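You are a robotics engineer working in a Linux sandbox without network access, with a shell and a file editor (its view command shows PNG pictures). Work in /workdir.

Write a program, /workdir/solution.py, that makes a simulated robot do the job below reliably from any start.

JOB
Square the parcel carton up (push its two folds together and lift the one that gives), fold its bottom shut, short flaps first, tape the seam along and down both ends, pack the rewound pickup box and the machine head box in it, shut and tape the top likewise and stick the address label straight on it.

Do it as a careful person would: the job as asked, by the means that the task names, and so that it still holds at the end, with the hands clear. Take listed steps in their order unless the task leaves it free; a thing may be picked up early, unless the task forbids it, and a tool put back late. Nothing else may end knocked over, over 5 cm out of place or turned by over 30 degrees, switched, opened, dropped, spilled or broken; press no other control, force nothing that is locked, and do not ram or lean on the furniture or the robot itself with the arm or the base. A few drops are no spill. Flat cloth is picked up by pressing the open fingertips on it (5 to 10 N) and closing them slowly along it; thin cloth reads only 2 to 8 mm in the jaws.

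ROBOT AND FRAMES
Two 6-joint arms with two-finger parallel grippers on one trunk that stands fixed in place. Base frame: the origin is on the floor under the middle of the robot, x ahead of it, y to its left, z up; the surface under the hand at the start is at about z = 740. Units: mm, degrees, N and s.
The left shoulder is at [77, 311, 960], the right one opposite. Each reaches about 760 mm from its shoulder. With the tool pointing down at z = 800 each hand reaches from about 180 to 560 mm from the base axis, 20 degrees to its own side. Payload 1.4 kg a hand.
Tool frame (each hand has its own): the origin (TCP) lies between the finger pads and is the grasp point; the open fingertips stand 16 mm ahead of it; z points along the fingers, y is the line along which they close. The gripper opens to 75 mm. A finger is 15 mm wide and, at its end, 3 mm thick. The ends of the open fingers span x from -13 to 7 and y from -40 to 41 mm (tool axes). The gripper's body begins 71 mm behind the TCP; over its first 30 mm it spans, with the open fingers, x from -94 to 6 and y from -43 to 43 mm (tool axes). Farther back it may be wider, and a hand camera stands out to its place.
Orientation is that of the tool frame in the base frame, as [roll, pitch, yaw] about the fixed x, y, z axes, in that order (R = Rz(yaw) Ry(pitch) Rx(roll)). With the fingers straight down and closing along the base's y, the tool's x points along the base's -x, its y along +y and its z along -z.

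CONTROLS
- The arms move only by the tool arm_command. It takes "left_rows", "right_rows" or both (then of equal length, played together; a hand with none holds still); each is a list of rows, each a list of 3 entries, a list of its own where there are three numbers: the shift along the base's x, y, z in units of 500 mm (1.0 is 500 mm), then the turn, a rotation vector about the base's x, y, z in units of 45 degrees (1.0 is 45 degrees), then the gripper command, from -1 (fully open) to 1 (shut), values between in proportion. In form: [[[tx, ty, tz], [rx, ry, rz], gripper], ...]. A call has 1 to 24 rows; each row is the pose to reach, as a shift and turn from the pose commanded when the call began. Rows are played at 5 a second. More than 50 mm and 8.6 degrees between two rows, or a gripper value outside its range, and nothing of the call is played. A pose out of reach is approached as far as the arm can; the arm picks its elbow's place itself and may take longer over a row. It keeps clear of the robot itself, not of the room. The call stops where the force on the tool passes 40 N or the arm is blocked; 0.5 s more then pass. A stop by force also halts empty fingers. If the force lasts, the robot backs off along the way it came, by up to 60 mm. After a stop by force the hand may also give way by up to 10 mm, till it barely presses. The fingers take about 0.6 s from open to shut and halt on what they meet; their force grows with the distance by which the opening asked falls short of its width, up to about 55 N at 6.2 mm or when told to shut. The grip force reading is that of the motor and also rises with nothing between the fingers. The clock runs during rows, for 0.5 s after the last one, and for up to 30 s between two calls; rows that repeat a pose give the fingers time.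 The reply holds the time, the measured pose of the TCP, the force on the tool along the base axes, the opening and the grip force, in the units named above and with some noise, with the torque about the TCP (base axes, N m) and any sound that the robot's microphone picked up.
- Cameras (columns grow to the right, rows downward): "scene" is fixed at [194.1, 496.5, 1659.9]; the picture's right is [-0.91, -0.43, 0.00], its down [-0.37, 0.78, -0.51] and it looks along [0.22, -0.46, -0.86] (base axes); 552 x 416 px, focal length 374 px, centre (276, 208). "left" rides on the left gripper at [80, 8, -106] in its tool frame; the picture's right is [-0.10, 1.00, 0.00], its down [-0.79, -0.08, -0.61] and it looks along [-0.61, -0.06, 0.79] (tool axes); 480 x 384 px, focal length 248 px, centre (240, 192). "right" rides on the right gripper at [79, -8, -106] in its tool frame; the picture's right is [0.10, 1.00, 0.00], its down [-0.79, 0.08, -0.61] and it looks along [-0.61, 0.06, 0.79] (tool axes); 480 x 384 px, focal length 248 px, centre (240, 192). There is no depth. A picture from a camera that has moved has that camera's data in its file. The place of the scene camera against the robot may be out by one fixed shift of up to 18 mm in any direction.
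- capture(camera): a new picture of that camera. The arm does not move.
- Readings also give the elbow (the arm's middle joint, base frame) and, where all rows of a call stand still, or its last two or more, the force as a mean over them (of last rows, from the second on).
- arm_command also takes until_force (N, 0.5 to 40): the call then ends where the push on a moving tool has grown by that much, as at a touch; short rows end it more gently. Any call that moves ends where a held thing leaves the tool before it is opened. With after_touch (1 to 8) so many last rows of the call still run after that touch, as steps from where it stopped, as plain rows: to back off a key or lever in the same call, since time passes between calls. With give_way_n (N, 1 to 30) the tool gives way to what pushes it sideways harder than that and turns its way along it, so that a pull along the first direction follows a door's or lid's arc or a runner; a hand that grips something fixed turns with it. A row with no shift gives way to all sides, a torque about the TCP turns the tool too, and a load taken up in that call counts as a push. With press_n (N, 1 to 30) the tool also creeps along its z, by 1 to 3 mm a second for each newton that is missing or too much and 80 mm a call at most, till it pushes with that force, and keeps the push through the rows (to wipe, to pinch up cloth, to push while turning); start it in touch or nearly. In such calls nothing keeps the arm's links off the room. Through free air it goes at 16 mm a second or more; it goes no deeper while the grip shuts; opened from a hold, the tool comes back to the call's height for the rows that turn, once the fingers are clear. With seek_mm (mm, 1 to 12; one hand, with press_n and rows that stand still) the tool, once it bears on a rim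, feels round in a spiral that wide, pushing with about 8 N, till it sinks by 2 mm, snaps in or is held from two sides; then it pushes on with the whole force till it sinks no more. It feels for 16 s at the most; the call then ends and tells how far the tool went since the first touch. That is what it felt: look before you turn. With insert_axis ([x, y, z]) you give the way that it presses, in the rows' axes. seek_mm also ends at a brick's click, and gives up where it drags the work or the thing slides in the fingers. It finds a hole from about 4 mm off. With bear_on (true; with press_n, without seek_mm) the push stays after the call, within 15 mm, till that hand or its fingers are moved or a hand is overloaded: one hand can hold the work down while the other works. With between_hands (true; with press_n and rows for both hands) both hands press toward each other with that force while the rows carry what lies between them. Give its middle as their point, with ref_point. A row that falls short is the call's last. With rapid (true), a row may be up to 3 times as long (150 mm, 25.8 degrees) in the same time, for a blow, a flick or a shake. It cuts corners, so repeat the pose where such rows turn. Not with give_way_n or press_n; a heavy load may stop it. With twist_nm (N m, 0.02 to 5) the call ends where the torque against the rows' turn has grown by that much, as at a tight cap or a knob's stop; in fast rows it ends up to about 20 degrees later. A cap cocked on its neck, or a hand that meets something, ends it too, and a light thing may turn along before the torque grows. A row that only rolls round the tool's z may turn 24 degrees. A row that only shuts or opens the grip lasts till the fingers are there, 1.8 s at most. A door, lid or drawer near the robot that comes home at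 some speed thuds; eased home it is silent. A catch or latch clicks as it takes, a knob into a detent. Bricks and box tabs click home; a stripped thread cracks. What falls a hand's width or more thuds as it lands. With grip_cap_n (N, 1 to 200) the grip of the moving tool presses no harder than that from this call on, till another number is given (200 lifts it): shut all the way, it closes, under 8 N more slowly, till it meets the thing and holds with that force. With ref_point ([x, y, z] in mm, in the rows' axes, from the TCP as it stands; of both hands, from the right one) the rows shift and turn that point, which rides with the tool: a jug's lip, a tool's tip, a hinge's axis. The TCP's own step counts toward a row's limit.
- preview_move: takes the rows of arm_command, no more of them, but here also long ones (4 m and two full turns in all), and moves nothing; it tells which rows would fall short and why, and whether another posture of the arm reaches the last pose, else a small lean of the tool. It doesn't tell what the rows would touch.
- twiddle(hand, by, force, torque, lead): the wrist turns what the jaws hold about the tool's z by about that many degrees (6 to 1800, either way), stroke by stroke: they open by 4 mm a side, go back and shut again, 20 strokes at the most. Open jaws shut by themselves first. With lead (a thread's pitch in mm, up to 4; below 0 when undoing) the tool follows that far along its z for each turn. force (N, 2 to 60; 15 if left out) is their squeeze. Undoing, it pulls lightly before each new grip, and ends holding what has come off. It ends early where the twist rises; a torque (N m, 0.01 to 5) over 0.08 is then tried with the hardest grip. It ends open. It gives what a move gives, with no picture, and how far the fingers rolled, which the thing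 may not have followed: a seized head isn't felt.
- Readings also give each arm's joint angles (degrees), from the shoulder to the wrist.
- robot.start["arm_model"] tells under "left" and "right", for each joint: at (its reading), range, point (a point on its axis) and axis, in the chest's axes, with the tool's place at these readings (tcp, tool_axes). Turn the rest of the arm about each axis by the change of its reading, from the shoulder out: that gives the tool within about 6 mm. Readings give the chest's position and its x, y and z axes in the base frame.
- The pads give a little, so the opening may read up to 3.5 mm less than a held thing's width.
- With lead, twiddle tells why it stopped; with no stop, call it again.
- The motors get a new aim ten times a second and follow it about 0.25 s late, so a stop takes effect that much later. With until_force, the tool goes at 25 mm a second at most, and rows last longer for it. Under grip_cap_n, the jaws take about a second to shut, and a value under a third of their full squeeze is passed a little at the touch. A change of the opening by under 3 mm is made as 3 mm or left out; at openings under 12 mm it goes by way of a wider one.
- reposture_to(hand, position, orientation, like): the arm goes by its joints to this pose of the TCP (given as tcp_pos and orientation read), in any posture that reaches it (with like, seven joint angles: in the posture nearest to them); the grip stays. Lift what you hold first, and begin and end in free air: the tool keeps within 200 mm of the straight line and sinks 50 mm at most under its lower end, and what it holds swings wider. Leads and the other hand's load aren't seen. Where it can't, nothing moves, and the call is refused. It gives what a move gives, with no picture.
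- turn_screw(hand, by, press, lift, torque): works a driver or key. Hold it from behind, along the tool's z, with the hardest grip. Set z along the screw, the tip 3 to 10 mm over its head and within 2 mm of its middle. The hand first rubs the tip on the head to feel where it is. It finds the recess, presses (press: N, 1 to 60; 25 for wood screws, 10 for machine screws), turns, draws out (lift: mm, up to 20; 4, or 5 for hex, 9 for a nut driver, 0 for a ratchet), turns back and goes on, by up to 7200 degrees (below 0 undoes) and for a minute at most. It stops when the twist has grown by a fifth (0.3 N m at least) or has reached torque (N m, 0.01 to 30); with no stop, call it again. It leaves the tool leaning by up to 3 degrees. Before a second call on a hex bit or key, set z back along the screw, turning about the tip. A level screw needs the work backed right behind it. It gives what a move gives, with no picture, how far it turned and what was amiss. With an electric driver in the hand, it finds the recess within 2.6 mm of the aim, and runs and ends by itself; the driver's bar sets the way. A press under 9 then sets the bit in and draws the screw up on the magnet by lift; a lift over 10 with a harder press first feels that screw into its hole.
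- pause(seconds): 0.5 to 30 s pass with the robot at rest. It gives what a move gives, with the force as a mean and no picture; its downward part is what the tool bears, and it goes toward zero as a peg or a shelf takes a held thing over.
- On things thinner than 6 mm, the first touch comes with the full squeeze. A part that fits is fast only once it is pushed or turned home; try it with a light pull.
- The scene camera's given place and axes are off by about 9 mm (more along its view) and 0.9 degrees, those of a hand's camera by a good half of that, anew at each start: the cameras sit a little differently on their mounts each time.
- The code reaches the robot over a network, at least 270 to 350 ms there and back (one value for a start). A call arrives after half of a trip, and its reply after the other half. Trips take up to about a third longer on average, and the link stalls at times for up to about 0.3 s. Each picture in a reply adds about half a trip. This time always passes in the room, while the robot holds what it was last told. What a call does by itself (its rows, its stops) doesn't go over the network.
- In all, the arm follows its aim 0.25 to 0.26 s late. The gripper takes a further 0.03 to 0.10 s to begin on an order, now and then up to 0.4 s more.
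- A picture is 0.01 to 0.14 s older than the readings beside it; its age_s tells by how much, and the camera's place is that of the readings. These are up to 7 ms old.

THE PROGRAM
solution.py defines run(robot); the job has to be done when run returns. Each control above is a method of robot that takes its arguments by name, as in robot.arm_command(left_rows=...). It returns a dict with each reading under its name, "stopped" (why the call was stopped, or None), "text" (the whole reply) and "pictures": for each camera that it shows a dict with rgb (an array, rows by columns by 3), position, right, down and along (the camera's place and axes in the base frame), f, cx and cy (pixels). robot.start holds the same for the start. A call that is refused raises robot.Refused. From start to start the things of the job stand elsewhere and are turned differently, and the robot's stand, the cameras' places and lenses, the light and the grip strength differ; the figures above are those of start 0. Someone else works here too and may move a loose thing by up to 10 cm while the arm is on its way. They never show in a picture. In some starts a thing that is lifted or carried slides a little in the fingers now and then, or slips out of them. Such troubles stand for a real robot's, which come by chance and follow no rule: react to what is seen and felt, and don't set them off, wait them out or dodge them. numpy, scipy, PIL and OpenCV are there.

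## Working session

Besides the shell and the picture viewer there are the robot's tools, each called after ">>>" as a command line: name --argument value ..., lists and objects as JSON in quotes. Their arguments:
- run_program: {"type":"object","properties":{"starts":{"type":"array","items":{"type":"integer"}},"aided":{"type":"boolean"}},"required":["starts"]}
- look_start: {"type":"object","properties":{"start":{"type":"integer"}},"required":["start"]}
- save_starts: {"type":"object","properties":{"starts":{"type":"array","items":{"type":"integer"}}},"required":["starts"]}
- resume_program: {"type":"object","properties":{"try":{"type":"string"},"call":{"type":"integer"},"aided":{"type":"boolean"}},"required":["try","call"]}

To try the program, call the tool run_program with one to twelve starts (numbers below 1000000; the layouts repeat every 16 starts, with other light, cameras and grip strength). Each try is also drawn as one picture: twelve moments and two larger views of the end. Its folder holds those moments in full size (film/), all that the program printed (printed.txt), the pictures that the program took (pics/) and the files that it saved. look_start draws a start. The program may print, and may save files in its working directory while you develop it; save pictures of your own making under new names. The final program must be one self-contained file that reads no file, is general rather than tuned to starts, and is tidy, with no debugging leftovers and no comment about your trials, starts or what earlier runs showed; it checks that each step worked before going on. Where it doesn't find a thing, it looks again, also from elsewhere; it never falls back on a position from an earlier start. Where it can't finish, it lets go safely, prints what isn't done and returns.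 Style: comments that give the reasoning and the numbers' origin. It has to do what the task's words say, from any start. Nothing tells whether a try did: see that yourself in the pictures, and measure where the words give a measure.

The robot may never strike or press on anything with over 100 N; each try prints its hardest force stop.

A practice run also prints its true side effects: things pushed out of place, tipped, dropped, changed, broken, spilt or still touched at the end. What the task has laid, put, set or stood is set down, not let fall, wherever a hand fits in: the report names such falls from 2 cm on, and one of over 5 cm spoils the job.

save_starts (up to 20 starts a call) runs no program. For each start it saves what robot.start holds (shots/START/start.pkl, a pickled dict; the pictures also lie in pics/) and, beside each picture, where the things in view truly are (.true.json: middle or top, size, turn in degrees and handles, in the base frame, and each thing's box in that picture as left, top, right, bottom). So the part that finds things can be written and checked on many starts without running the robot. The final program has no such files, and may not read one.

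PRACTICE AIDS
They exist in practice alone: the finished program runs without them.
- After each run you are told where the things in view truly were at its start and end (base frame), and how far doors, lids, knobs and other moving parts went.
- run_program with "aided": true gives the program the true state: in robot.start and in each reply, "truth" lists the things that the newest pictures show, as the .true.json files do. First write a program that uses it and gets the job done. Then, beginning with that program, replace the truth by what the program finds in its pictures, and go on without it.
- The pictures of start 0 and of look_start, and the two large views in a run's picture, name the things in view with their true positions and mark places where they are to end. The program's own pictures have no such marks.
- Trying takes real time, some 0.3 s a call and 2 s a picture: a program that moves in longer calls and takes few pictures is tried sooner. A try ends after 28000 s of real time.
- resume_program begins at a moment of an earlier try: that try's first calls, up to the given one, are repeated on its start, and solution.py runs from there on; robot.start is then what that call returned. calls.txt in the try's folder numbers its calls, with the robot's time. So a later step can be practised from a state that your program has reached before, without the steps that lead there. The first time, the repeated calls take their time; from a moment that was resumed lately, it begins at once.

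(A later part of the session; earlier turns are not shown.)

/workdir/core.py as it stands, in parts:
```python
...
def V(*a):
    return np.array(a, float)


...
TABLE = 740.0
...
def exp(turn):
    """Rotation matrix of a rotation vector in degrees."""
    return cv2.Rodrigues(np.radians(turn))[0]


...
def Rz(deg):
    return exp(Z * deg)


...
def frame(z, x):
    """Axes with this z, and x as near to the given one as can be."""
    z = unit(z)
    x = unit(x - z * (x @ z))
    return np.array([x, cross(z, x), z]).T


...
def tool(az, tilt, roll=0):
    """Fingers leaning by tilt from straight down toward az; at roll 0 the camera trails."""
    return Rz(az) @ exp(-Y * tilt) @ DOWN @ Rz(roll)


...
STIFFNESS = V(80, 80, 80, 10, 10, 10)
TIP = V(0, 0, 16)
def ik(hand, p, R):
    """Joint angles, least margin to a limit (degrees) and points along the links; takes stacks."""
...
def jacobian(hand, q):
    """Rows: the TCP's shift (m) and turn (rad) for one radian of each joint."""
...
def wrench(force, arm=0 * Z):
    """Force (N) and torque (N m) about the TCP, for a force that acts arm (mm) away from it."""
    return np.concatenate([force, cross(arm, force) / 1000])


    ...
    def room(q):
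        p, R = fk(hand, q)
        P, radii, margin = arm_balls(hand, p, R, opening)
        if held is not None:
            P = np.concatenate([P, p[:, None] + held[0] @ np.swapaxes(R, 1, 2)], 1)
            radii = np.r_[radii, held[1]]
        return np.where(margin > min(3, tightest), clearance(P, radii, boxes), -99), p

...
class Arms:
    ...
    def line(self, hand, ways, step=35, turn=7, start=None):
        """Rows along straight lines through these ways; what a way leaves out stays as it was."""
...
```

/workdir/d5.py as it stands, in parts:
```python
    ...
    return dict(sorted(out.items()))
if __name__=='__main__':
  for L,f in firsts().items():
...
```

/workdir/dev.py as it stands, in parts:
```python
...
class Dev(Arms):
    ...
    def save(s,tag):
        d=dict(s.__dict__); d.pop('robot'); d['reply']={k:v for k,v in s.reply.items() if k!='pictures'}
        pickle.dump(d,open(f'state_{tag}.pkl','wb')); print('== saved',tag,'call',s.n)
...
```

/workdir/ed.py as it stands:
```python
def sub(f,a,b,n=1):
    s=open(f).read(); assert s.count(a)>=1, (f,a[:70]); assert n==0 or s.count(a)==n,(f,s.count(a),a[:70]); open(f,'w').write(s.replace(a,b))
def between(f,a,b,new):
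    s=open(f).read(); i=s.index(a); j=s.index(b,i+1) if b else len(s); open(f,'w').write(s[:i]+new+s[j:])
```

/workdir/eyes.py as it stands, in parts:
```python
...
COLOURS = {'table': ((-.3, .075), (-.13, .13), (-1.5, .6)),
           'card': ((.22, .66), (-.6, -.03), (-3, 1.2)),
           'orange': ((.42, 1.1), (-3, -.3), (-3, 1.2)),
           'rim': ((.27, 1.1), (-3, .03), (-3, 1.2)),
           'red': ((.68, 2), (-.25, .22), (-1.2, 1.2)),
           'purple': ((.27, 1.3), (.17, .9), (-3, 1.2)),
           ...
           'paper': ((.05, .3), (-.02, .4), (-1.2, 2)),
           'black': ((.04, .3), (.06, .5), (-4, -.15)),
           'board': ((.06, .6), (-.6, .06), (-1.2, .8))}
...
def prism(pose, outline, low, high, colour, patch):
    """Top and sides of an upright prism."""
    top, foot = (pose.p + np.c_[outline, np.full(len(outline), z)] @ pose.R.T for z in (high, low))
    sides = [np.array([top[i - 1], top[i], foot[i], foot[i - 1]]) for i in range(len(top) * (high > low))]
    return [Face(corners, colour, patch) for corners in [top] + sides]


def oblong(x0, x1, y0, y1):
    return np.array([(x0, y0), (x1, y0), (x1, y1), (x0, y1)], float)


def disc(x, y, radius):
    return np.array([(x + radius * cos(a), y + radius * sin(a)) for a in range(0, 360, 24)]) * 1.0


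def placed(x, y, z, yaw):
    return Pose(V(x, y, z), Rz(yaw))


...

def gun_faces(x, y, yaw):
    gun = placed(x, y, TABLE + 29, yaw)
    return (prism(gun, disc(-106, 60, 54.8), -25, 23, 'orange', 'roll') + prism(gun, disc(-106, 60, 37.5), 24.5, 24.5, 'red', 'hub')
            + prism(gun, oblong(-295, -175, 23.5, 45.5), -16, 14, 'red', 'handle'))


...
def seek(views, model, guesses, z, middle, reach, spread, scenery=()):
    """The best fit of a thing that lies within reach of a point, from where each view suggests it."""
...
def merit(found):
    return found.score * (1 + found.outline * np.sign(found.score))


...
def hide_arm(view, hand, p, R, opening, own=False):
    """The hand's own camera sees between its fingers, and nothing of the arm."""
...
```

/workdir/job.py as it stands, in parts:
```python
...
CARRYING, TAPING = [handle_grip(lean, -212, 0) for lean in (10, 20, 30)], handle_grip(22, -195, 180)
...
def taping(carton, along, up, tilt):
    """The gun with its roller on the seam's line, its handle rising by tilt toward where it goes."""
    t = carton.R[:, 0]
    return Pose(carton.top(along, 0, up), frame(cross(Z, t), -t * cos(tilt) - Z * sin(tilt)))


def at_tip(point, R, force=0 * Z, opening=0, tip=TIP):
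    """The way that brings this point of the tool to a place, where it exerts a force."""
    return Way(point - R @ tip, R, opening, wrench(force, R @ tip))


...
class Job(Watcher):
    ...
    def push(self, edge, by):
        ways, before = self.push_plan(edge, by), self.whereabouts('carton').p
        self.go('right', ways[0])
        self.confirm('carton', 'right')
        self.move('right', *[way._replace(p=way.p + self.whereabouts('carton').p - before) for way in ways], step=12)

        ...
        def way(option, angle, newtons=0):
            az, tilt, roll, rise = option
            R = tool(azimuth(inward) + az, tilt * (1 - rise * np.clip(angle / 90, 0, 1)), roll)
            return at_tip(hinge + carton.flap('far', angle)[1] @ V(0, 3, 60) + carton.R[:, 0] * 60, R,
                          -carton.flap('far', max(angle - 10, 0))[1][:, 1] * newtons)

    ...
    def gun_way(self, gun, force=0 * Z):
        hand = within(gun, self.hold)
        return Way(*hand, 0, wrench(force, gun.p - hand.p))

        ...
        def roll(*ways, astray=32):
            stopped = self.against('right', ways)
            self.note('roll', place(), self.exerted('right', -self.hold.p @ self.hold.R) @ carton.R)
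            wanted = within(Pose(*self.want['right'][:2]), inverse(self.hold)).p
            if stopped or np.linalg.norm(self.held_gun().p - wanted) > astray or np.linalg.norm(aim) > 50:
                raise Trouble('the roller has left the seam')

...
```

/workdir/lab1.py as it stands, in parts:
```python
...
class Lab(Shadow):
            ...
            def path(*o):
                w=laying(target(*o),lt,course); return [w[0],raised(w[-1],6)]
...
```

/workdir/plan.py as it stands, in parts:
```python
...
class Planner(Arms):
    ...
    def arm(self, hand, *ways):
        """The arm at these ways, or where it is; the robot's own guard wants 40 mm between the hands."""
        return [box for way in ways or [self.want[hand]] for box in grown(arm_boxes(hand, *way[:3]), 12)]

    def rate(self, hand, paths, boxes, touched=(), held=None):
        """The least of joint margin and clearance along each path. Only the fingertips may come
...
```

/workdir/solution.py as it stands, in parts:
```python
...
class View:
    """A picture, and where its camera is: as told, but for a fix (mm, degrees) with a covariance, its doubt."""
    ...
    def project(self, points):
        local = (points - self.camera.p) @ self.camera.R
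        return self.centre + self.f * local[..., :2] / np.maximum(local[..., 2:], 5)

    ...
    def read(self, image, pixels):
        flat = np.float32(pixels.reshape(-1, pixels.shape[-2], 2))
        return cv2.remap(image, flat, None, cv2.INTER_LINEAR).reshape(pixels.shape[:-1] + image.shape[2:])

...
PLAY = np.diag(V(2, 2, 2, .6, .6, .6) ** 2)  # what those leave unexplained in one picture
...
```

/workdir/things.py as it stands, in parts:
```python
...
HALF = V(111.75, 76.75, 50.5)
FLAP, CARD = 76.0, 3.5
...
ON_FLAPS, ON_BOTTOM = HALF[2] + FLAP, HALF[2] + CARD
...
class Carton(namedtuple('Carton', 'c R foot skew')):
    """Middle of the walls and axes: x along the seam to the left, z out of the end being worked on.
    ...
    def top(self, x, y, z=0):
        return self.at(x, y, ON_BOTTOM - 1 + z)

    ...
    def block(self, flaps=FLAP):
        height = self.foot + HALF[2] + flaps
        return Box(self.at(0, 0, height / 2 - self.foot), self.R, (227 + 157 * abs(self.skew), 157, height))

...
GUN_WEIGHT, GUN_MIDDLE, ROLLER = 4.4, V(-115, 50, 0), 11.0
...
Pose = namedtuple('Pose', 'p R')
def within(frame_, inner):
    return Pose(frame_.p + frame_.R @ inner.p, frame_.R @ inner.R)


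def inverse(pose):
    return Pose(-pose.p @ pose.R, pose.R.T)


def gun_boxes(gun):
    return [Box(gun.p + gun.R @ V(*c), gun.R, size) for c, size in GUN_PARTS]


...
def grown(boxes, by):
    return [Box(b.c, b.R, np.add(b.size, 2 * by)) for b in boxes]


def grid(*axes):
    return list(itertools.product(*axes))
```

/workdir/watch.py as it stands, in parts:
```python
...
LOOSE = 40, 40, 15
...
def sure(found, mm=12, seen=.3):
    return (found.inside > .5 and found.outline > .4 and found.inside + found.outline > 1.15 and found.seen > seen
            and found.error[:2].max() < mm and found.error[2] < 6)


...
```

```bash
cd /workdir; export OMP_NUM_THREADS=1; cat > d21.py <<'E'
import pickle,glob,sys
from job import *
np.set_printoptions(precision=1,suppress=True,linewidth=200)
def load(f):
    s=Job.__new__(Job); s.__dict__.update(pickle.load(open(f,'rb'))); return s
s=load(glob.glob('runs/104_start193/ck_tape1*')[0]); s.hold=TAPING
print('STIFF',STIFFNESS)
for x,y,az in (353,-250,122),(370,-270,126),(375,-171,125):
    carton=s.carton=Carton(V(x,y,TABLE+ON_FLAPS),Rz(az),ON_FLAPS,0.); t=carton.R[:,0]; end=HALF[0]+CARD/2+ROLLER
    at=lambda along,up,tilt,force: s.gun_way(taping(carton,along,up,tilt),force)
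    ahead = [at(along, up, tilt, force) for along, up, tilt, force in
                 [(-40, ROLLER, 70, -Z * 5), (20, ROLLER, 60, -Z * 5), (70, ROLLER, 48, -Z * 5), (100, ROLLER, 42, -Z * 4),
                  (end + 6, ROLLER, 41, t - Z * 4), (end, -55, 37, -t * 6), (end + 30, -58, 70, 0 * Z)]]
    guns = [box for way in ahead for box in gun_boxes(within(Pose(*way[:2]), inverse(s.hold)))]
    def pressing(along, off, az, tilt, roll):
        return [at_tip(carton.top(along, -off, up), tool(az, tilt, roll), -Z * 16 * (not up)) for up in (30, 0)]
    options = grid((0, 25, 50,75), (58,), range(-135, -59, 15), (35, 45, 55, 65), range(-120, 61, 30))
    sc=s.rate('left',[pressing(*o) for o in options],s.room('carton') + guns + grown(s.arm('right', *ahead), 8),[carton.block(CARD)])
    def share(w,push):
        J=jacobian('left',ik('left',w.p,w.R)[0]); return min(1,.1/np.linalg.norm(J[:3]@(J.T@push/STIFFNESS)))
    rows=[]
    for o,c in zip(options,sc):
        if c>8:
            w=pressing(*o)[1]; g=ahead[5]
            p2=w.push+wrench(-g.push[:3]*V(1,1,0),(g.p-w.p)*V(1,1,0))
            p3=w.push+wrench(-g.push[:3]*V(1,1,0),w.R@TIP)
            J=jacobian('left',ik('left',w.p,w.R)[0])
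            rows.append((round(16*share(w,p2),1),round(16*share(w,w.push),1),round(16*share(w,p3),1),round(c),o,round(min(c,22)+.02*c-o[0]/8-o[3]/20,1),(1000*J[:3]@(J.T@p2/STIFFNESS))@carton.R))
    print(x,y,az,len(rows))
    for r in sorted(rows,key=lambda r:-r[0])[:8]: print('  F',*r)
    for r in sorted(rows,key=lambda r:-r[5])[:4]: print('  now',*r)
    g=ahead[5]; w=at(end,-13,37,-t*6); J=jacobian('right',ik('right',w.p,w.R)[0]); A=J.T@np.array([wrench(e,taping(carton,end,-13,37).p-w.p) for e in carton.R.T]).T
    print('  compliance at roller mm/N\n',1000*A.T@(A/STIFFNESS[:,None]))
E
python d21.py
```

```text
STIFF [80. 80. 80. 10. 10. 10.]
353 -250 122 84
  F 14.8 15.9 14.4 10 (75, 58, -120, 65, -30) -2.7 [  35.6   -8.1 -102.1]
  F 14.4 15.3 14.1 21 (75, 58, -105, 65, -90) 8.7 [  32.6    2.2 -106.4]
  F 14.3 15.0 14.0 23 (75, 58, -105, 65, -120) 9.8 [  28.8    3.3 -108.1]
  F 13.9 16 13.6 11 (75, 58, -105, 45, -60) -0.7 [  54.2   -6.  -101.6]
  F 13.9 15.3 13.7 24 (75, 58, -105, 65, -60) 9.9 [  40.9    2.9 -107.4]
  F 13.8 15.7 13.5 15 (75, 58, -105, 45, -90) 4.0 [  48.7   -6.8 -105.1]
  F 13.7 15.1 13.5 24 (75, 58, -105, 55, -90) 10.4 [  41.5   -2.7 -108.7]
  F 13.6 14.4 13.4 20 (50, 58, -105, 65, -90) 10.6 [  32.4    2.  -112.8]
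  now 10.1 11.6 10.0 20 (0, 58, -105, 65, 0) 16.7 [  63.     7.  -144.6]
  now 10.0 11.8 9.8 26 (25, 58, -90, 55, -30) 16.6 [  74.8    6.5 -141.7]
  now 11.7 13.2 11.5 24 (25, 58, -105, 65, -30) 16.1 [  51.7    4.6 -126.2]
  now 10.5 12.2 10.4 21 (25, 58, -90, 55, -60) 15.9 [  64.8    4.6 -137.5]
  compliance at roller mm/N
 [[12.4 -4.1 -6.1]
 [-4.1  2.2  1.1]
 [-6.1  1.1  6.3]]
370 -270 126 69
  F 13.7 14.5 13.4 23 (75, 58, -105, 65, -90) 9.8 [  33.3    2.  -111.9]
  F 13.6 14.2 13.3 23 (75, 58, -105, 65, -120) 9.8 [  29.7    3.2 -113.9]
  F 13.3 14.5 13.1 26 (75, 58, -105, 65, -60) 9.9 [  41.6    2.1 -112.9]
  F 13.2 14.4 13.0 21 (75, 58, -105, 55, -90) 9.0 [  41.1   -3.7 -113.7]
  F 13.1 14.7 12.8 17 (75, 58, -105, 55, -60) 5.4 [  48.5   -3.5 -112.2]
  F 13.0 13.7 12.8 22 (50, 58, -105, 65, -90) 12.9 [  32.3    1.7 -118.3]
  F 13.0 14.5 12.7 11 (75, 58, -120, 65, 0) -1.0 [  47.6   -6.3 -113.1]
  F 12.9 13.4 12.6 22 (50, 58, -105, 65, -120) 12.9 [  28.9    2.9 -120.6]
  now 8.9 10.1 8.8 19 (0, 58, -105, 65, 30) 16.6 [  70.6    6.2 -165.1]
  now 9.1 10.4 9.0 19 (0, 58, -90, 65, -30) 16.5 [  67.1    9.  -161.9]
  now 10.2 11.6 10.0 22 (25, 58, -105, 65, 0) 15.6 [  64.     5.5 -143.3]
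  now 9.7 10.8 9.6 17 (0, 58, -90, 65, -60) 13.9 [  56.6    7.7 -154.5]
  compliance at roller mm/N
 [[11.8 -5.1 -5.3]
 [-5.1  3.   1.3]
 [-5.3  1.3  5.5]]
375 -171 125 103
  F 16 16 16.0 8 (75, 58, -120, 55, -120) -3.5 [ 25.  -13.7 -95.8]
  F 16 16 16 11 (75, 58, -120, 55, -30) -0.6 [ 40.1 -14.2 -83.6]
  F 16 16 16 17 (75, 58, -120, 65, -30) 4.6 [ 34.  -14.  -90.3]
  F 16 16 16 10 (75, 58, -105, 35, -90) -1.2 [ 49.  -10.4 -82.9]
  F 16 16 15.7 18 (75, 58, -105, 45, -60) 7.0 [ 49.9  -7.4 -86.1]
  F 16 16 16 23 (75, 58, -105, 65, -120) 9.8 [ 22.1  -0.2 -95. ]
  F 16 16 16 22 (75, 58, -105, 65, -90) 9.8 [ 25.5  -2.1 -92.7]
  F 16 16 16 26 (75, 58, -105, 65, -60) 9.9 [ 33.3  -1.7 -91.8]
  now 14.1 14.3 13.7 22 (0, 58, -105, 65, -120) 19.1 [  21.7   -0.7 -111.7]
  now 13.2 14.6 12.9 22 (0, 58, -105, 65, -30) 19.0 [  44.7    0.9 -112.7]
  now 14.3 14.7 14.0 20 (0, 58, -105, 65, -90) 17.1 [  24.8   -2.4 -109.2]
  now 14.1 15.1 13.8 25 (25, 58, -105, 55, -120) 16.6 [  32.3   -4.5 -108.6]
  compliance at roller mm/N
 [[12.3 -5.  -5.1]
 [-5.   3.2  1.2]
 [-5.1  1.2  5.8]]
```

```bash
cd /workdir; export OMP_NUM_THREADS=1; grep -h "plan left pressing" runs/09[2-9]*/log.txt runs/10*/log.txt | awk '{print $4,$7}' | sort | uniq -c; ls runs/103_start194/pics | grep png | awk -F_ '$1>240' | head -24 | tr '\n' ' '; sed -n 1,150p core.py | grep -n "def ik" -A42; python - <<'E'
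from PIL import Image
import glob,os
fs=[f for f in sorted(glob.glob('runs/103_start194/pics/*.png')) if int(os.path.basename(f)[:3])>250][:8]
print(fs)
W=Image.new('RGB',(552*4,416*2))
for i,f in enumerate(fs): W.paste(Image.open(f).convert('RGB'),(552*(i%4),416*(i//4)))
W.save('v/a.png')
E
```

```text
     12 (0, 35,
     15 (0, 45,
     33 (0, 55,
     38 (0, 65,
      4 (25, 55,
     10 (25, 65,
      1 (50, 65,
241_right.png 245_scene.png 246_left.png 255_scene.png 259_right.png 263_right.png 268_scene.png 269_right.png 275_scene.png 279_right.png 283_right.png 287_right.png 291_right.png 296_scene.png 300_right.png 304_right.png 308_right.png 312_right.png 317_scene.png 321_right.png 325_right.png 329_right.png 333_right.png 338_scene.png 108:def ik(hand, p, R):
109-    """Joint angles, least margin to a limit (degrees) and points along the links; takes stacks."""
110-    W = p - R @ HAND - BASE[hand]
111-    a = np.arctan2(W[..., 1], W[..., 0])
112-    ca, sa = np.cos(a), np.sin(a)
113-
114-    def in_plane(v):
115-        return ca * v[..., 0] + sa * v[..., 1], ca * v[..., 1] - sa * v[..., 0], v[..., 2]
116-
117-    def point(r, z):
118-        return BASE[hand] + np.stack([(20 + r) * ca, (20 + r) * sa, z], -1)
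119-
120-    zx, zy, zz = in_plane(R[..., 2])
121-    xx, xy, xz = in_plane(R[..., 0])
122-    yaw, pitch = np.arcsin(np.clip(zy, -1, 1)), np.arctan2(-zz, zx)
123-    cp, sp = np.cos(pitch), np.sin(pitch)
124-    roll = np.arctan2(np.cos(yaw) * xy - np.sin(yaw) * (xx * cp - xz * sp), -xx * sp - xz * cp)
125-    r, z = np.hypot(W[..., 0], W[..., 1]) - 20 - WRIST * cp, W[..., 2] + WRIST * sp
126-    d = np.hypot(r, z)
127-    bend = np.arccos(np.clip((d * d - UPPER ** 2 - FORE ** 2) / (2 * UPPER * FORE), -1, 1))
128-    j2 = np.arctan2(r, z) - np.arctan2(FORE * np.sin(bend), UPPER + FORE * np.cos(bend))
129-    j3 = bend + np.radians(CRANK)
130-    q = np.degrees(np.stack([a, j2, j3, pitch + np.pi / 2 - j2 - j3, yaw, roll], -1))
131-    margin = np.minimum(np.minimum(q - Q_MIN, Q_MAX - q).min(-1), (UPPER + FORE - d) / 2)
132-    elbow, wrist, last = point(UPPER * np.sin(j2), UPPER * np.cos(j2)), point(r, z), W + BASE[hand]
133-    motor = last + 55 * np.stack([sp * ca, sp * sa, cp], -1)
134-    links = np.stack([elbow, .67 * elbow + .33 * wrist, .33 * elbow + .67 * wrist, wrist, last, motor], -2)
135-    return q, margin, links
136-
137-
138-def fk(hand, q):
139-    """TCP and axes at these joint angles; takes stacks."""
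140-    a, j2, j3, j4, yaw, roll = np.moveaxis(q, -1, 0)[..., None]
141-    fore, pitch = j2 + j3 - CRANK, j2 + j3 + j4 - 90
142-    out, side = cos(a) * X + sin(a) * Y, cos(a) * Y - sin(a) * X
143-    ahead, below = cos(pitch) * out - sin(pitch) * Z, -sin(pitch) * out - cos(pitch) * Z
144-    last = (BASE[hand] + out * (20 + UPPER * sin(j2) + FORE * sin(fore))
145-            + Z * (UPPER * cos(j2) + FORE * cos(fore)) + WRIST * ahead)
146-    z, y = cos(yaw) * ahead + sin(yaw) * side, cos(yaw) * side - sin(yaw) * ahead
147-    x = cos(roll) * below + sin(roll) * y
148-    R = np.stack([x, np.cross(z, x), z], -1)
149-    return last + R @ HAND, R
150-
['runs/103_start194/pics/255_scene.png', 'runs/103_start194/pics/259_right.png', 'runs/103_start194/pics/263_right.png', 'runs/103_start194/pics/268_scene.png', 'runs/103_start194/pics/269_right.png', 'runs/103_start194/pics/275_scene.png', 'runs/103_start194/pics/279_right.png', 'runs/103_start194/pics/283_right.png']
```

View /workdir/v/a.png

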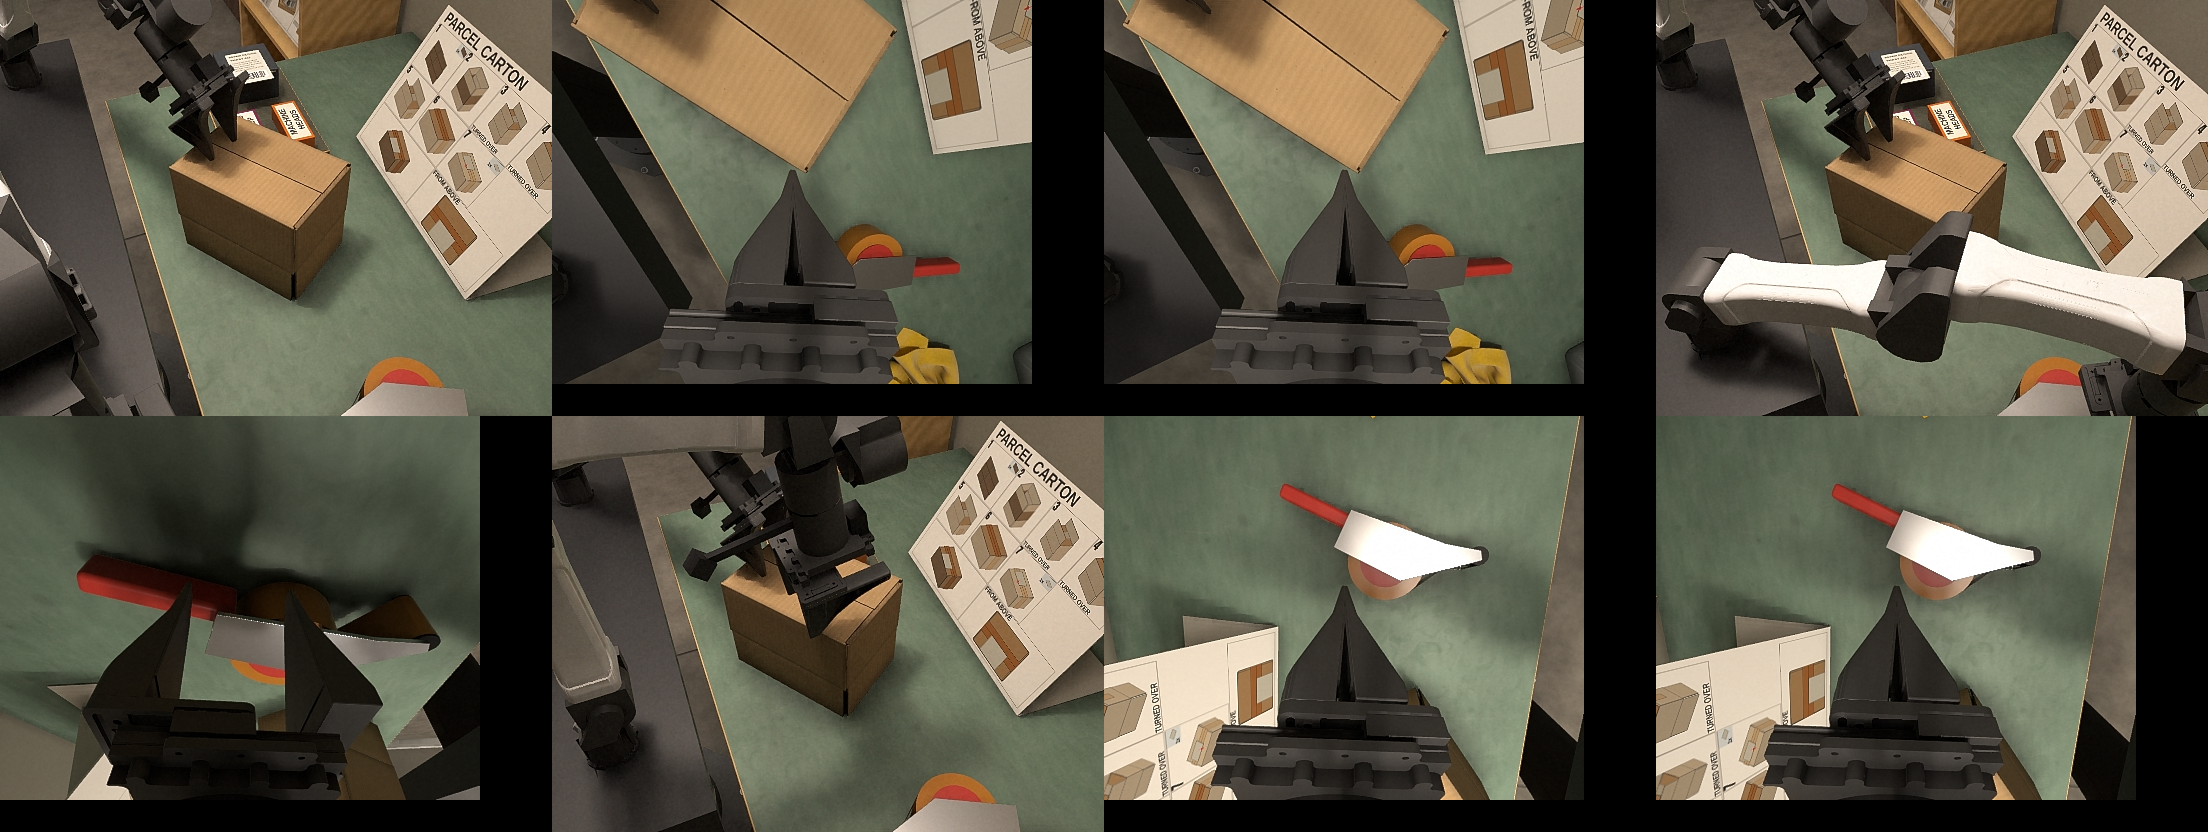

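```bash
cd /workdir; export OMP_NUM_THREADS=1; cmp solution.py old/solution_b.py && echo "solution.py = version B"; cat > d22.py <<'E'
import json,glob,os
from job import *
from PIL import Image
def pic(f):
    d=json.load(open(f[:-4]+'.json')); d=d.get('camera',d) if isinstance(d.get('camera'),dict) else d
    d['rgb']=np.array(Image.open(f).convert('RGB')); return d
if __name__=='__main__':
    f='runs/103_start194/pics/279_right.png'; print(json.load(open(f[:-4]+'.json')))
    v=View(pic(f),np.zeros(6),PLAY)
    xs,ys=np.arange(330,800,.5),np.arange(-330,-640,-.5)
    P=np.dstack([*np.meshgrid(xs,ys),np.full((len(ys),len(xs)),TABLE+57.)])
    img=np.uint8(v.read(np.float32(pic(f)['rgb']),v.project(P)))
    for x in range(350,800,50): cv2.line(img,(int((x-330)*2),0),(int((x-330)*2),10),(255,0,0)); cv2.putText(img,str(x),(int((x-330)*2),22),0,.4,(255,255,0))
    for y in range(-350,-640,-50): cv2.putText(img,str(y),(0,int((-330-y)*2)),0,.4,(255,255,0))
    Image.fromarray(img).save('v/a.png')
E
python d22.py; grep -n "Q_MIN\|UPPER\|BASE =" core.py | head -5; grep -n "def tool" -A6 core.py
```

```text
solution.py = version B
{'position': [459.8, -524.0, 1142.7], 'right': [-0.9867, -0.0815, -0.1408], 'down': [-0.1079, 0.9756, 0.1915], 'along': [0.1217, 0.204, -0.9713], 'f': 248.3, 'cx': 240.0, 'cy': 192.0, 'age_s': 0.025}
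99:BASE = {'left': V(60, 300, 960), 'right': V(60, -300, 960)}
100:UPPER, FORE, WRIST, CRANK = 264.0, 252.2, 74.0, 13.76
102:Q_MIN, Q_MAX = V(-140, -88, 2, -88, -88, -118), V(140, 118, 175, 88, 88, 118)
127:    bend = np.arccos(np.clip((d * d - UPPER ** 2 - FORE ** 2) / (2 * UPPER * FORE), -1, 1))
128:    j2 = np.arctan2(r, z) - np.arctan2(FORE * np.sin(bend), UPPER + FORE * np.cos(bend))
83:def tool(az, tilt, roll=0):
84-    """Fingers leaning by tilt from straight down toward az; at roll 0 the camera trails."""
85-    return Rz(az) @ exp(-Y * tilt) @ DOWN @ Rz(roll)
86-
87-
88-Box = namedtuple('Box', 'c R size')
89-
```

View /workdir/v/a.png

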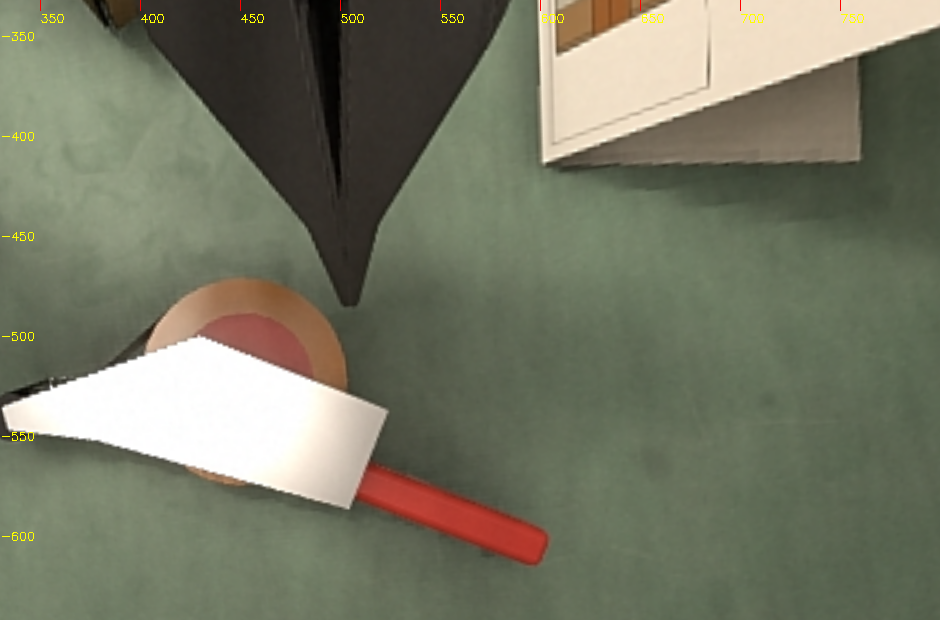

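```bash
cd /workdir; export OMP_NUM_THREADS=1; cat > e23.py <<'E'
from ed import *
sub('eyes.py','''def gun_faces(x, y, yaw):
    gun = placed(x, y, TABLE + 29, yaw)
    return (prism(gun, disc(-106, 60, 54.8), -25, 23, 'orange', 'roll') + prism(gun, disc(-106, 60, 37.5), 24.5, 24.5, 'red', 'hub')
            + prism(gun, oblong(-295, -175, 23.5, 45.5), -16, 14, 'red', 'handle'))
''','''def lying_gun(x, y, yaw, overturned=False):
    return Pose(V(x, y, TABLE + 29), Rz(yaw) @ exp(X * 180 * overturned))


def gun_faces(x, y, yaw, overturned=False):
    """Overturned, it shows its steel side plate, which mirrors the light and so has no colour of its own."""
    gun, plate = placed(x, y, TABLE + 29, yaw), V((8, 0), (-75, 74), (-184, 72), (-184, 15), (0, -8))
    side = V(1, -1 if overturned else 1)
    return (prism(gun, disc(-106, 60, 54.8) * side, -25, 23, 'orange', 'roll')
            + prism(gun, disc(-106, 60, 37.5) * side, 24.5, 24.5, 'red', 'hub')
            + prism(gun, oblong(-295, -175, 23.5, 45.5) * side, -16, 14, 'red', 'handle')
            + prism(gun, plate * side, 27, 27, '', 'plate') * overturned)
''')
E
python e23.py; cat > d23.py <<'E'
from d22 import *
import sys,time
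np.set_printoptions(precision=1,suppress=True)
COLOURS.setdefault('',((9,10),(9,10),(9,10)))
out=[]
for n in '241_right 259_right 269_right 279_right 287_right 291_right 304_right 312_right'.split():
    p=pic(f'runs/103_start194/pics/{n}.png')
    img=p['rgb'].copy()
    for over in False,True:
        v=View(p,np.zeros(6),np.diag(V(6,6,6,2,2,2)**2))
        # hide own fingers
        side=-1; place, axes = V(80, 8 * side, -106), frame(V(-.61, -.06 * side, .79), V(-.1 * side, 1, 0))
        R=v.camera.R@axes.T; hide_arm(v,'right',v.camera.p-R@place,R,60 if n[:3] in('241','269') else 0,True)
        model=functools.partial(gun_faces,overturned=over)
        try:
            f=seek([v],model,grid(range(0,360,10)),TABLE+50,V(450,-520,0),220,LOOSE)
        except Exception as e: print(n,over,repr(e)); continue
        print(n,over,f.values,'o%.2f i%.2f s%.2f'%(f.outline,f.inside,f.seen),'merit',round(merit(f)),f.error,f.views[0].fix,sure(f))
        if over:
            for face in model(*f.values): cv2.polylines(img,[np.int32(f.views[0].project(face.corners))],True,(0,255,255),1)
    out.append(img)
Image.fromarray(np.vstack([np.hstack(out[:4]),np.hstack(out[4:])])).save('v/a.png')
E
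time python d23.py
```

```text
241_right False [ 576.2 -579.9   26.4] o0.67 i0.62 s0.61 merit 1341 [7.8 9.2 2. ] [0.1 0.1 5.2 1.5 0.6 0.1] True
241_right True [ 404.2 -324.5   95.4] o0.30 i0.97 s0.10 merit 5571 [23.9  9.7  5.2] [ 0.2 -0.8  0.  -0.4 -0.1 -0.2] False
259_right False [ 431.2 -407.3  142.7] o0.47 i0.55 s0.63 merit -31 [14.2 14.9  2.4] [ 0.1  0.  -0.1  0.  -0.  -0. ] False
259_right True [ 361.4 -542.2  159.1] o0.96 i0.57 s0.54 merit 2302 [15.7 14.4  2.4] [ 0.  -0.5  0.4 -0.4 -0.   0.2] False
269_right False [ 377.6 -417.5  150.2] o0.38 i0.41 s0.41 merit -1101 [12.7 11.8  2.9] [-0.1 -0.1  0.5  0.3  0.   0. ] False
269_right True [ 319.  -518.7  154.2] o0.45 i0.30 s0.51 merit -2436 [11.2 13.8  3.1] [-0.1  0.6  1.5  1.1  0.4 -0.4] False
279_right False [ 524.8 -553.2  310.1] o0.00 i0.02 s0.01 merit -165 [38.  37.8 14.3] [ 0.  0.  0.  0. -0. -0.] False
279_right True [ 409.6 -339.6  113.4] o0.10 i0.24 s0.17 merit -1533 [32.8 24.2  7.4] [ 0.  -0.3  0.1 -0.2 -0.  -0. ] False
287_right False [ 511.2 -566.5  299.5] o0.20 i0.43 s0.04 merit -65 [28.2 22.6 12.9] [-0.  -0.1 -0.  -0.1  0.  -0. ] False
287_right True [ 442.2 -306.9  101.4] o0.18 i0.24 s0.16 merit -1315 [33.9 17.8  7.6] [ 0.1 -0.5  0.  -0.3 -0.1 -0.1] False
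291_right False [ 537. -544.  320.] o0.00 i0.00 s0.05 merit -588 [40. 40. 15.] [0. 0. 0. 0. 0. 0.] False
291_right True [ 381.8 -365.2  119.1] o0.14 i0.25 s0.19 merit -1557 [35.2 38.6  8.1] [ 0.  0. -0.  0. -0. -0.] False
304_right False [ 525. -550.  310.] o0.00 i0.00 s0.00 merit -7 [40. 40. 15.] [ 0.   0.   0.  -1.1 -0.1 -0.2] False
304_right True [ 409.2 -344.   114.7] o0.14 i0.23 s0.18 merit -1620 [32.4 24.1  7.4] [-0.  -0.2  0.  -0.2  0.  -0.1] False
312_right False [ 495. -553.  300.] o0.00 i0.00 s0.00 merit 0 [40. 40. 15.] [0. 0. 0. 0. 0. 0.] False
312_right True [ 406.3 -345.5  110.9] o0.14 i0.25 s0.17 merit -1405 [34.7 39.3  8. ] [-0. -0.  0. -0.  0. -0.] False
real	0m15.126s
user	0m15.029s
sys	0m0.112s
```

View /workdir/v/a.png

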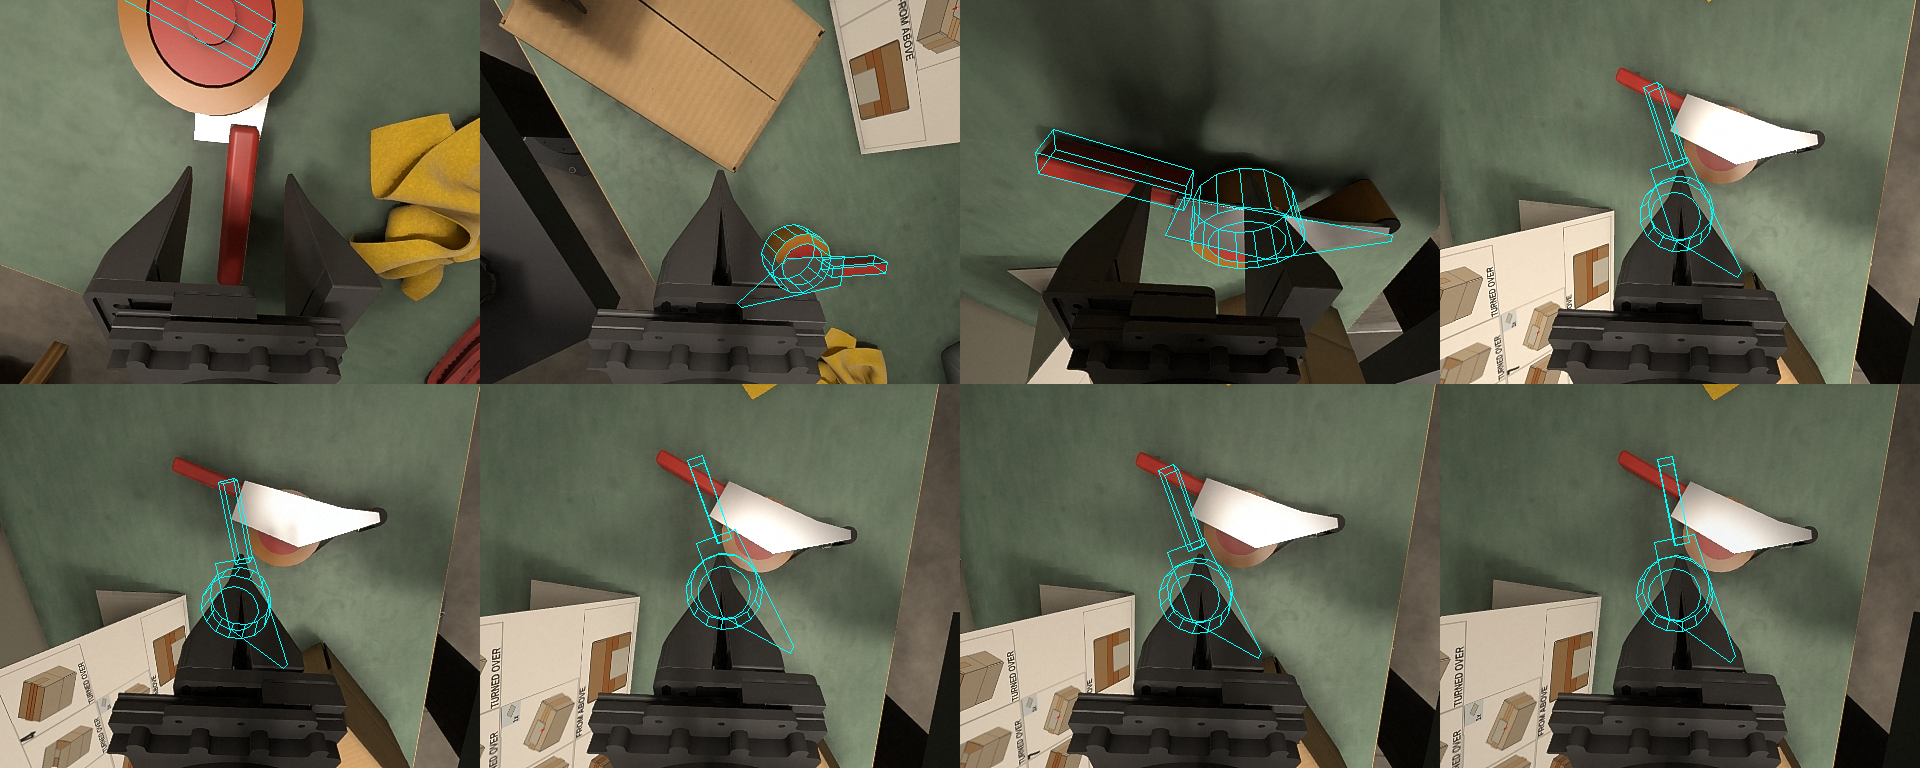

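```bash
cd /workdir; export OMP_NUM_THREADS=1; cat > e23.py <<'E'
from ed import *
sub('eyes.py','''    """Overturned, it shows its steel side plate, which mirrors the light and so has no colour of its own."""
''','''    """Overturned, it shows its side plate, which hides half of the roll."""
''')
sub('eyes.py',"27, 27, '', 'plate')","25, 25, 'steel', 'plate')")
sub('eyes.py',"""           'black': (""","""           'steel': ((.04, .33), (.03, .45), (-.7, 2)),
           'black': (""")
sub('eyes.py',"""    side = V(1, -1 if overturned else 1)
    return (prism(gun, disc(-106, 60, 54.8) * side, -25, 23, 'orange', 'roll')""","""    side = V(1, -1 if overturned else 1)
    return (prism(gun, disc(-106, 60, 54.8) * side, -25, 23, 'rim' if overturned else 'orange', 'roll')""")
E
python e23.py; python - <<'E'
from d22 import *
np.set_printoptions(precision=2,suppress=True)
for n,pts in ('279_right',[(290,130),(255,115),(280,178),(262,160),(278,168),(200,88),(100,100)]),('259_right',[(340,270),(320,250),(320,235),(385,267)]),('269_right',[(260,220),(350,230),(150,170),(270,255),(290,180)]),('255_scene',[(420,402),(400,378),(400,363)]):
    v=View(pic(f'runs/103_start194/pics/{n}.png'),np.zeros(6),PLAY); print(n,[v.tones[y,x].astype(float).round(2).tolist() for x,y in pts])
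E
python d23.py
```

```text
279_right [[0.09, 0.2, 0.89], [0.16, 0.13, 0.76], [0.42, -0.14, 0.06], [0.68, 0.07, -0.08], [0.66, 0.1, -0.03], [1.16, 0.01, -0.21], [-0.02, -0.01, -0.05]]
259_right [[0.18, 0.07, -0.27], [1.28, -0.01, -0.34], [0.53, -0.62, -0.08], [1.25, -0.0, -0.32]]
269_right [[0.15, 0.11, 0.36], [0.14, 0.13, 0.61], [1.39, -0.33, -1.58], [1.15, 0.0, 0.14], [0.22, -0.12, -1.13]]
255_scene [[0.15, 0.12, 0.27], [1.08, 0.03, -0.18], [0.55, -0.67, -0.08]]
241_right False [ 576.2 -579.9   26.4] o0.67 i0.62 s0.61 merit 1341 [7.8 9.2 2. ] [0.1 0.1 5.2 1.5 0.6 0.1] True
241_right True [ 563.7 -638.3  300.3] o0.46 i0.48 s0.27 merit -1014 [ 8.6 11.5  4.4] [ 0.1  0.   2.4  0.1 -0.2  0. ] False
259_right False [ 431.2 -407.3  142.7] o0.47 i0.55 s0.63 merit -31 [14.2 14.9  2.4] [ 0.1  0.  -0.1  0.  -0.  -0. ] False
259_right True [ 627.6 -366.   160. ] o0.26 i0.73 s0.92 merit 13841 [19.3 16.6  2.4] [-0.1  0.  -0.1  0.1  0.2  0. ] False
269_right False [ 377.6 -417.5  150.2] o0.38 i0.41 s0.41 merit -1101 [12.7 11.8  2.9] [-0.1 -0.1  0.5  0.3  0.   0. ] False
269_right True [ 323.6 -527.7  164. ] o0.41 i0.67 s0.45 merit 2568 [11.1  9.8  2.8] [ 0.  -0.9  2.7  1.8 -0.8  0.3] False
279_right False [ 524.8 -553.2  310.1] o0.00 i0.02 s0.01 merit -165 [38.  37.8 14.3] [ 0.  0.  0.  0. -0. -0.] False
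279_right True [ 328.4 -533.8  158.4] o0.60 i0.83 s0.96 merit 16542 [13.  12.8  2.1] [-0.  -0.2  1.3  0.2 -0.1  0.1] False
287_right False [ 511.2 -566.5  299.5] o0.20 i0.43 s0.04 merit -65 [28.2 22.6 12.9] [-0.  -0.1 -0.  -0.1  0.  -0. ] False
287_right True [ 330.2 -535.2  158. ] o0.74 i0.88 s0.97 merit 20163 [13.3 12.7  2. ] [-0.   0.3  2.8  0.2  0.2 -0.2] False
291_right False [ 537. -544.  320.] o0.00 i0.00 s0.05 merit -588 [40. 40. 15.] [0. 0. 0. 0. 0. 0.] False
291_right True [ 329.5 -532.3  158.9] o0.66 i0.83 s0.93 merit 14938 [13.1 13.2  2.1] [ 0.1  0.4  2.6  0.3  0.  -0.3] False
304_right False [ 525. -550.  310.] o0.00 i0.00 s0.00 merit -7 [40. 40. 15.] [ 0.   0.   0.  -1.1 -0.1 -0.2] False
304_right True [ 329.  -530.4  158.1] o0.62 i0.84 s0.96 merit 15888 [13.  12.8  2.1] [ 0.2  0.3  1.3  0.5 -0.3 -0.2] False
312_right False [ 495. -553.  300.] o0.00 i0.00 s0.00 merit 0 [40. 40. 15.] [0. 0. 0. 0. 0. 0.] False
312_right True [ 327.9 -536.1  159.3] o0.65 i0.83 s0.94 merit 14647 [13.2 13.3  2.1] [-0.  -0.   2.5 -0.   0.2  0. ] False
```

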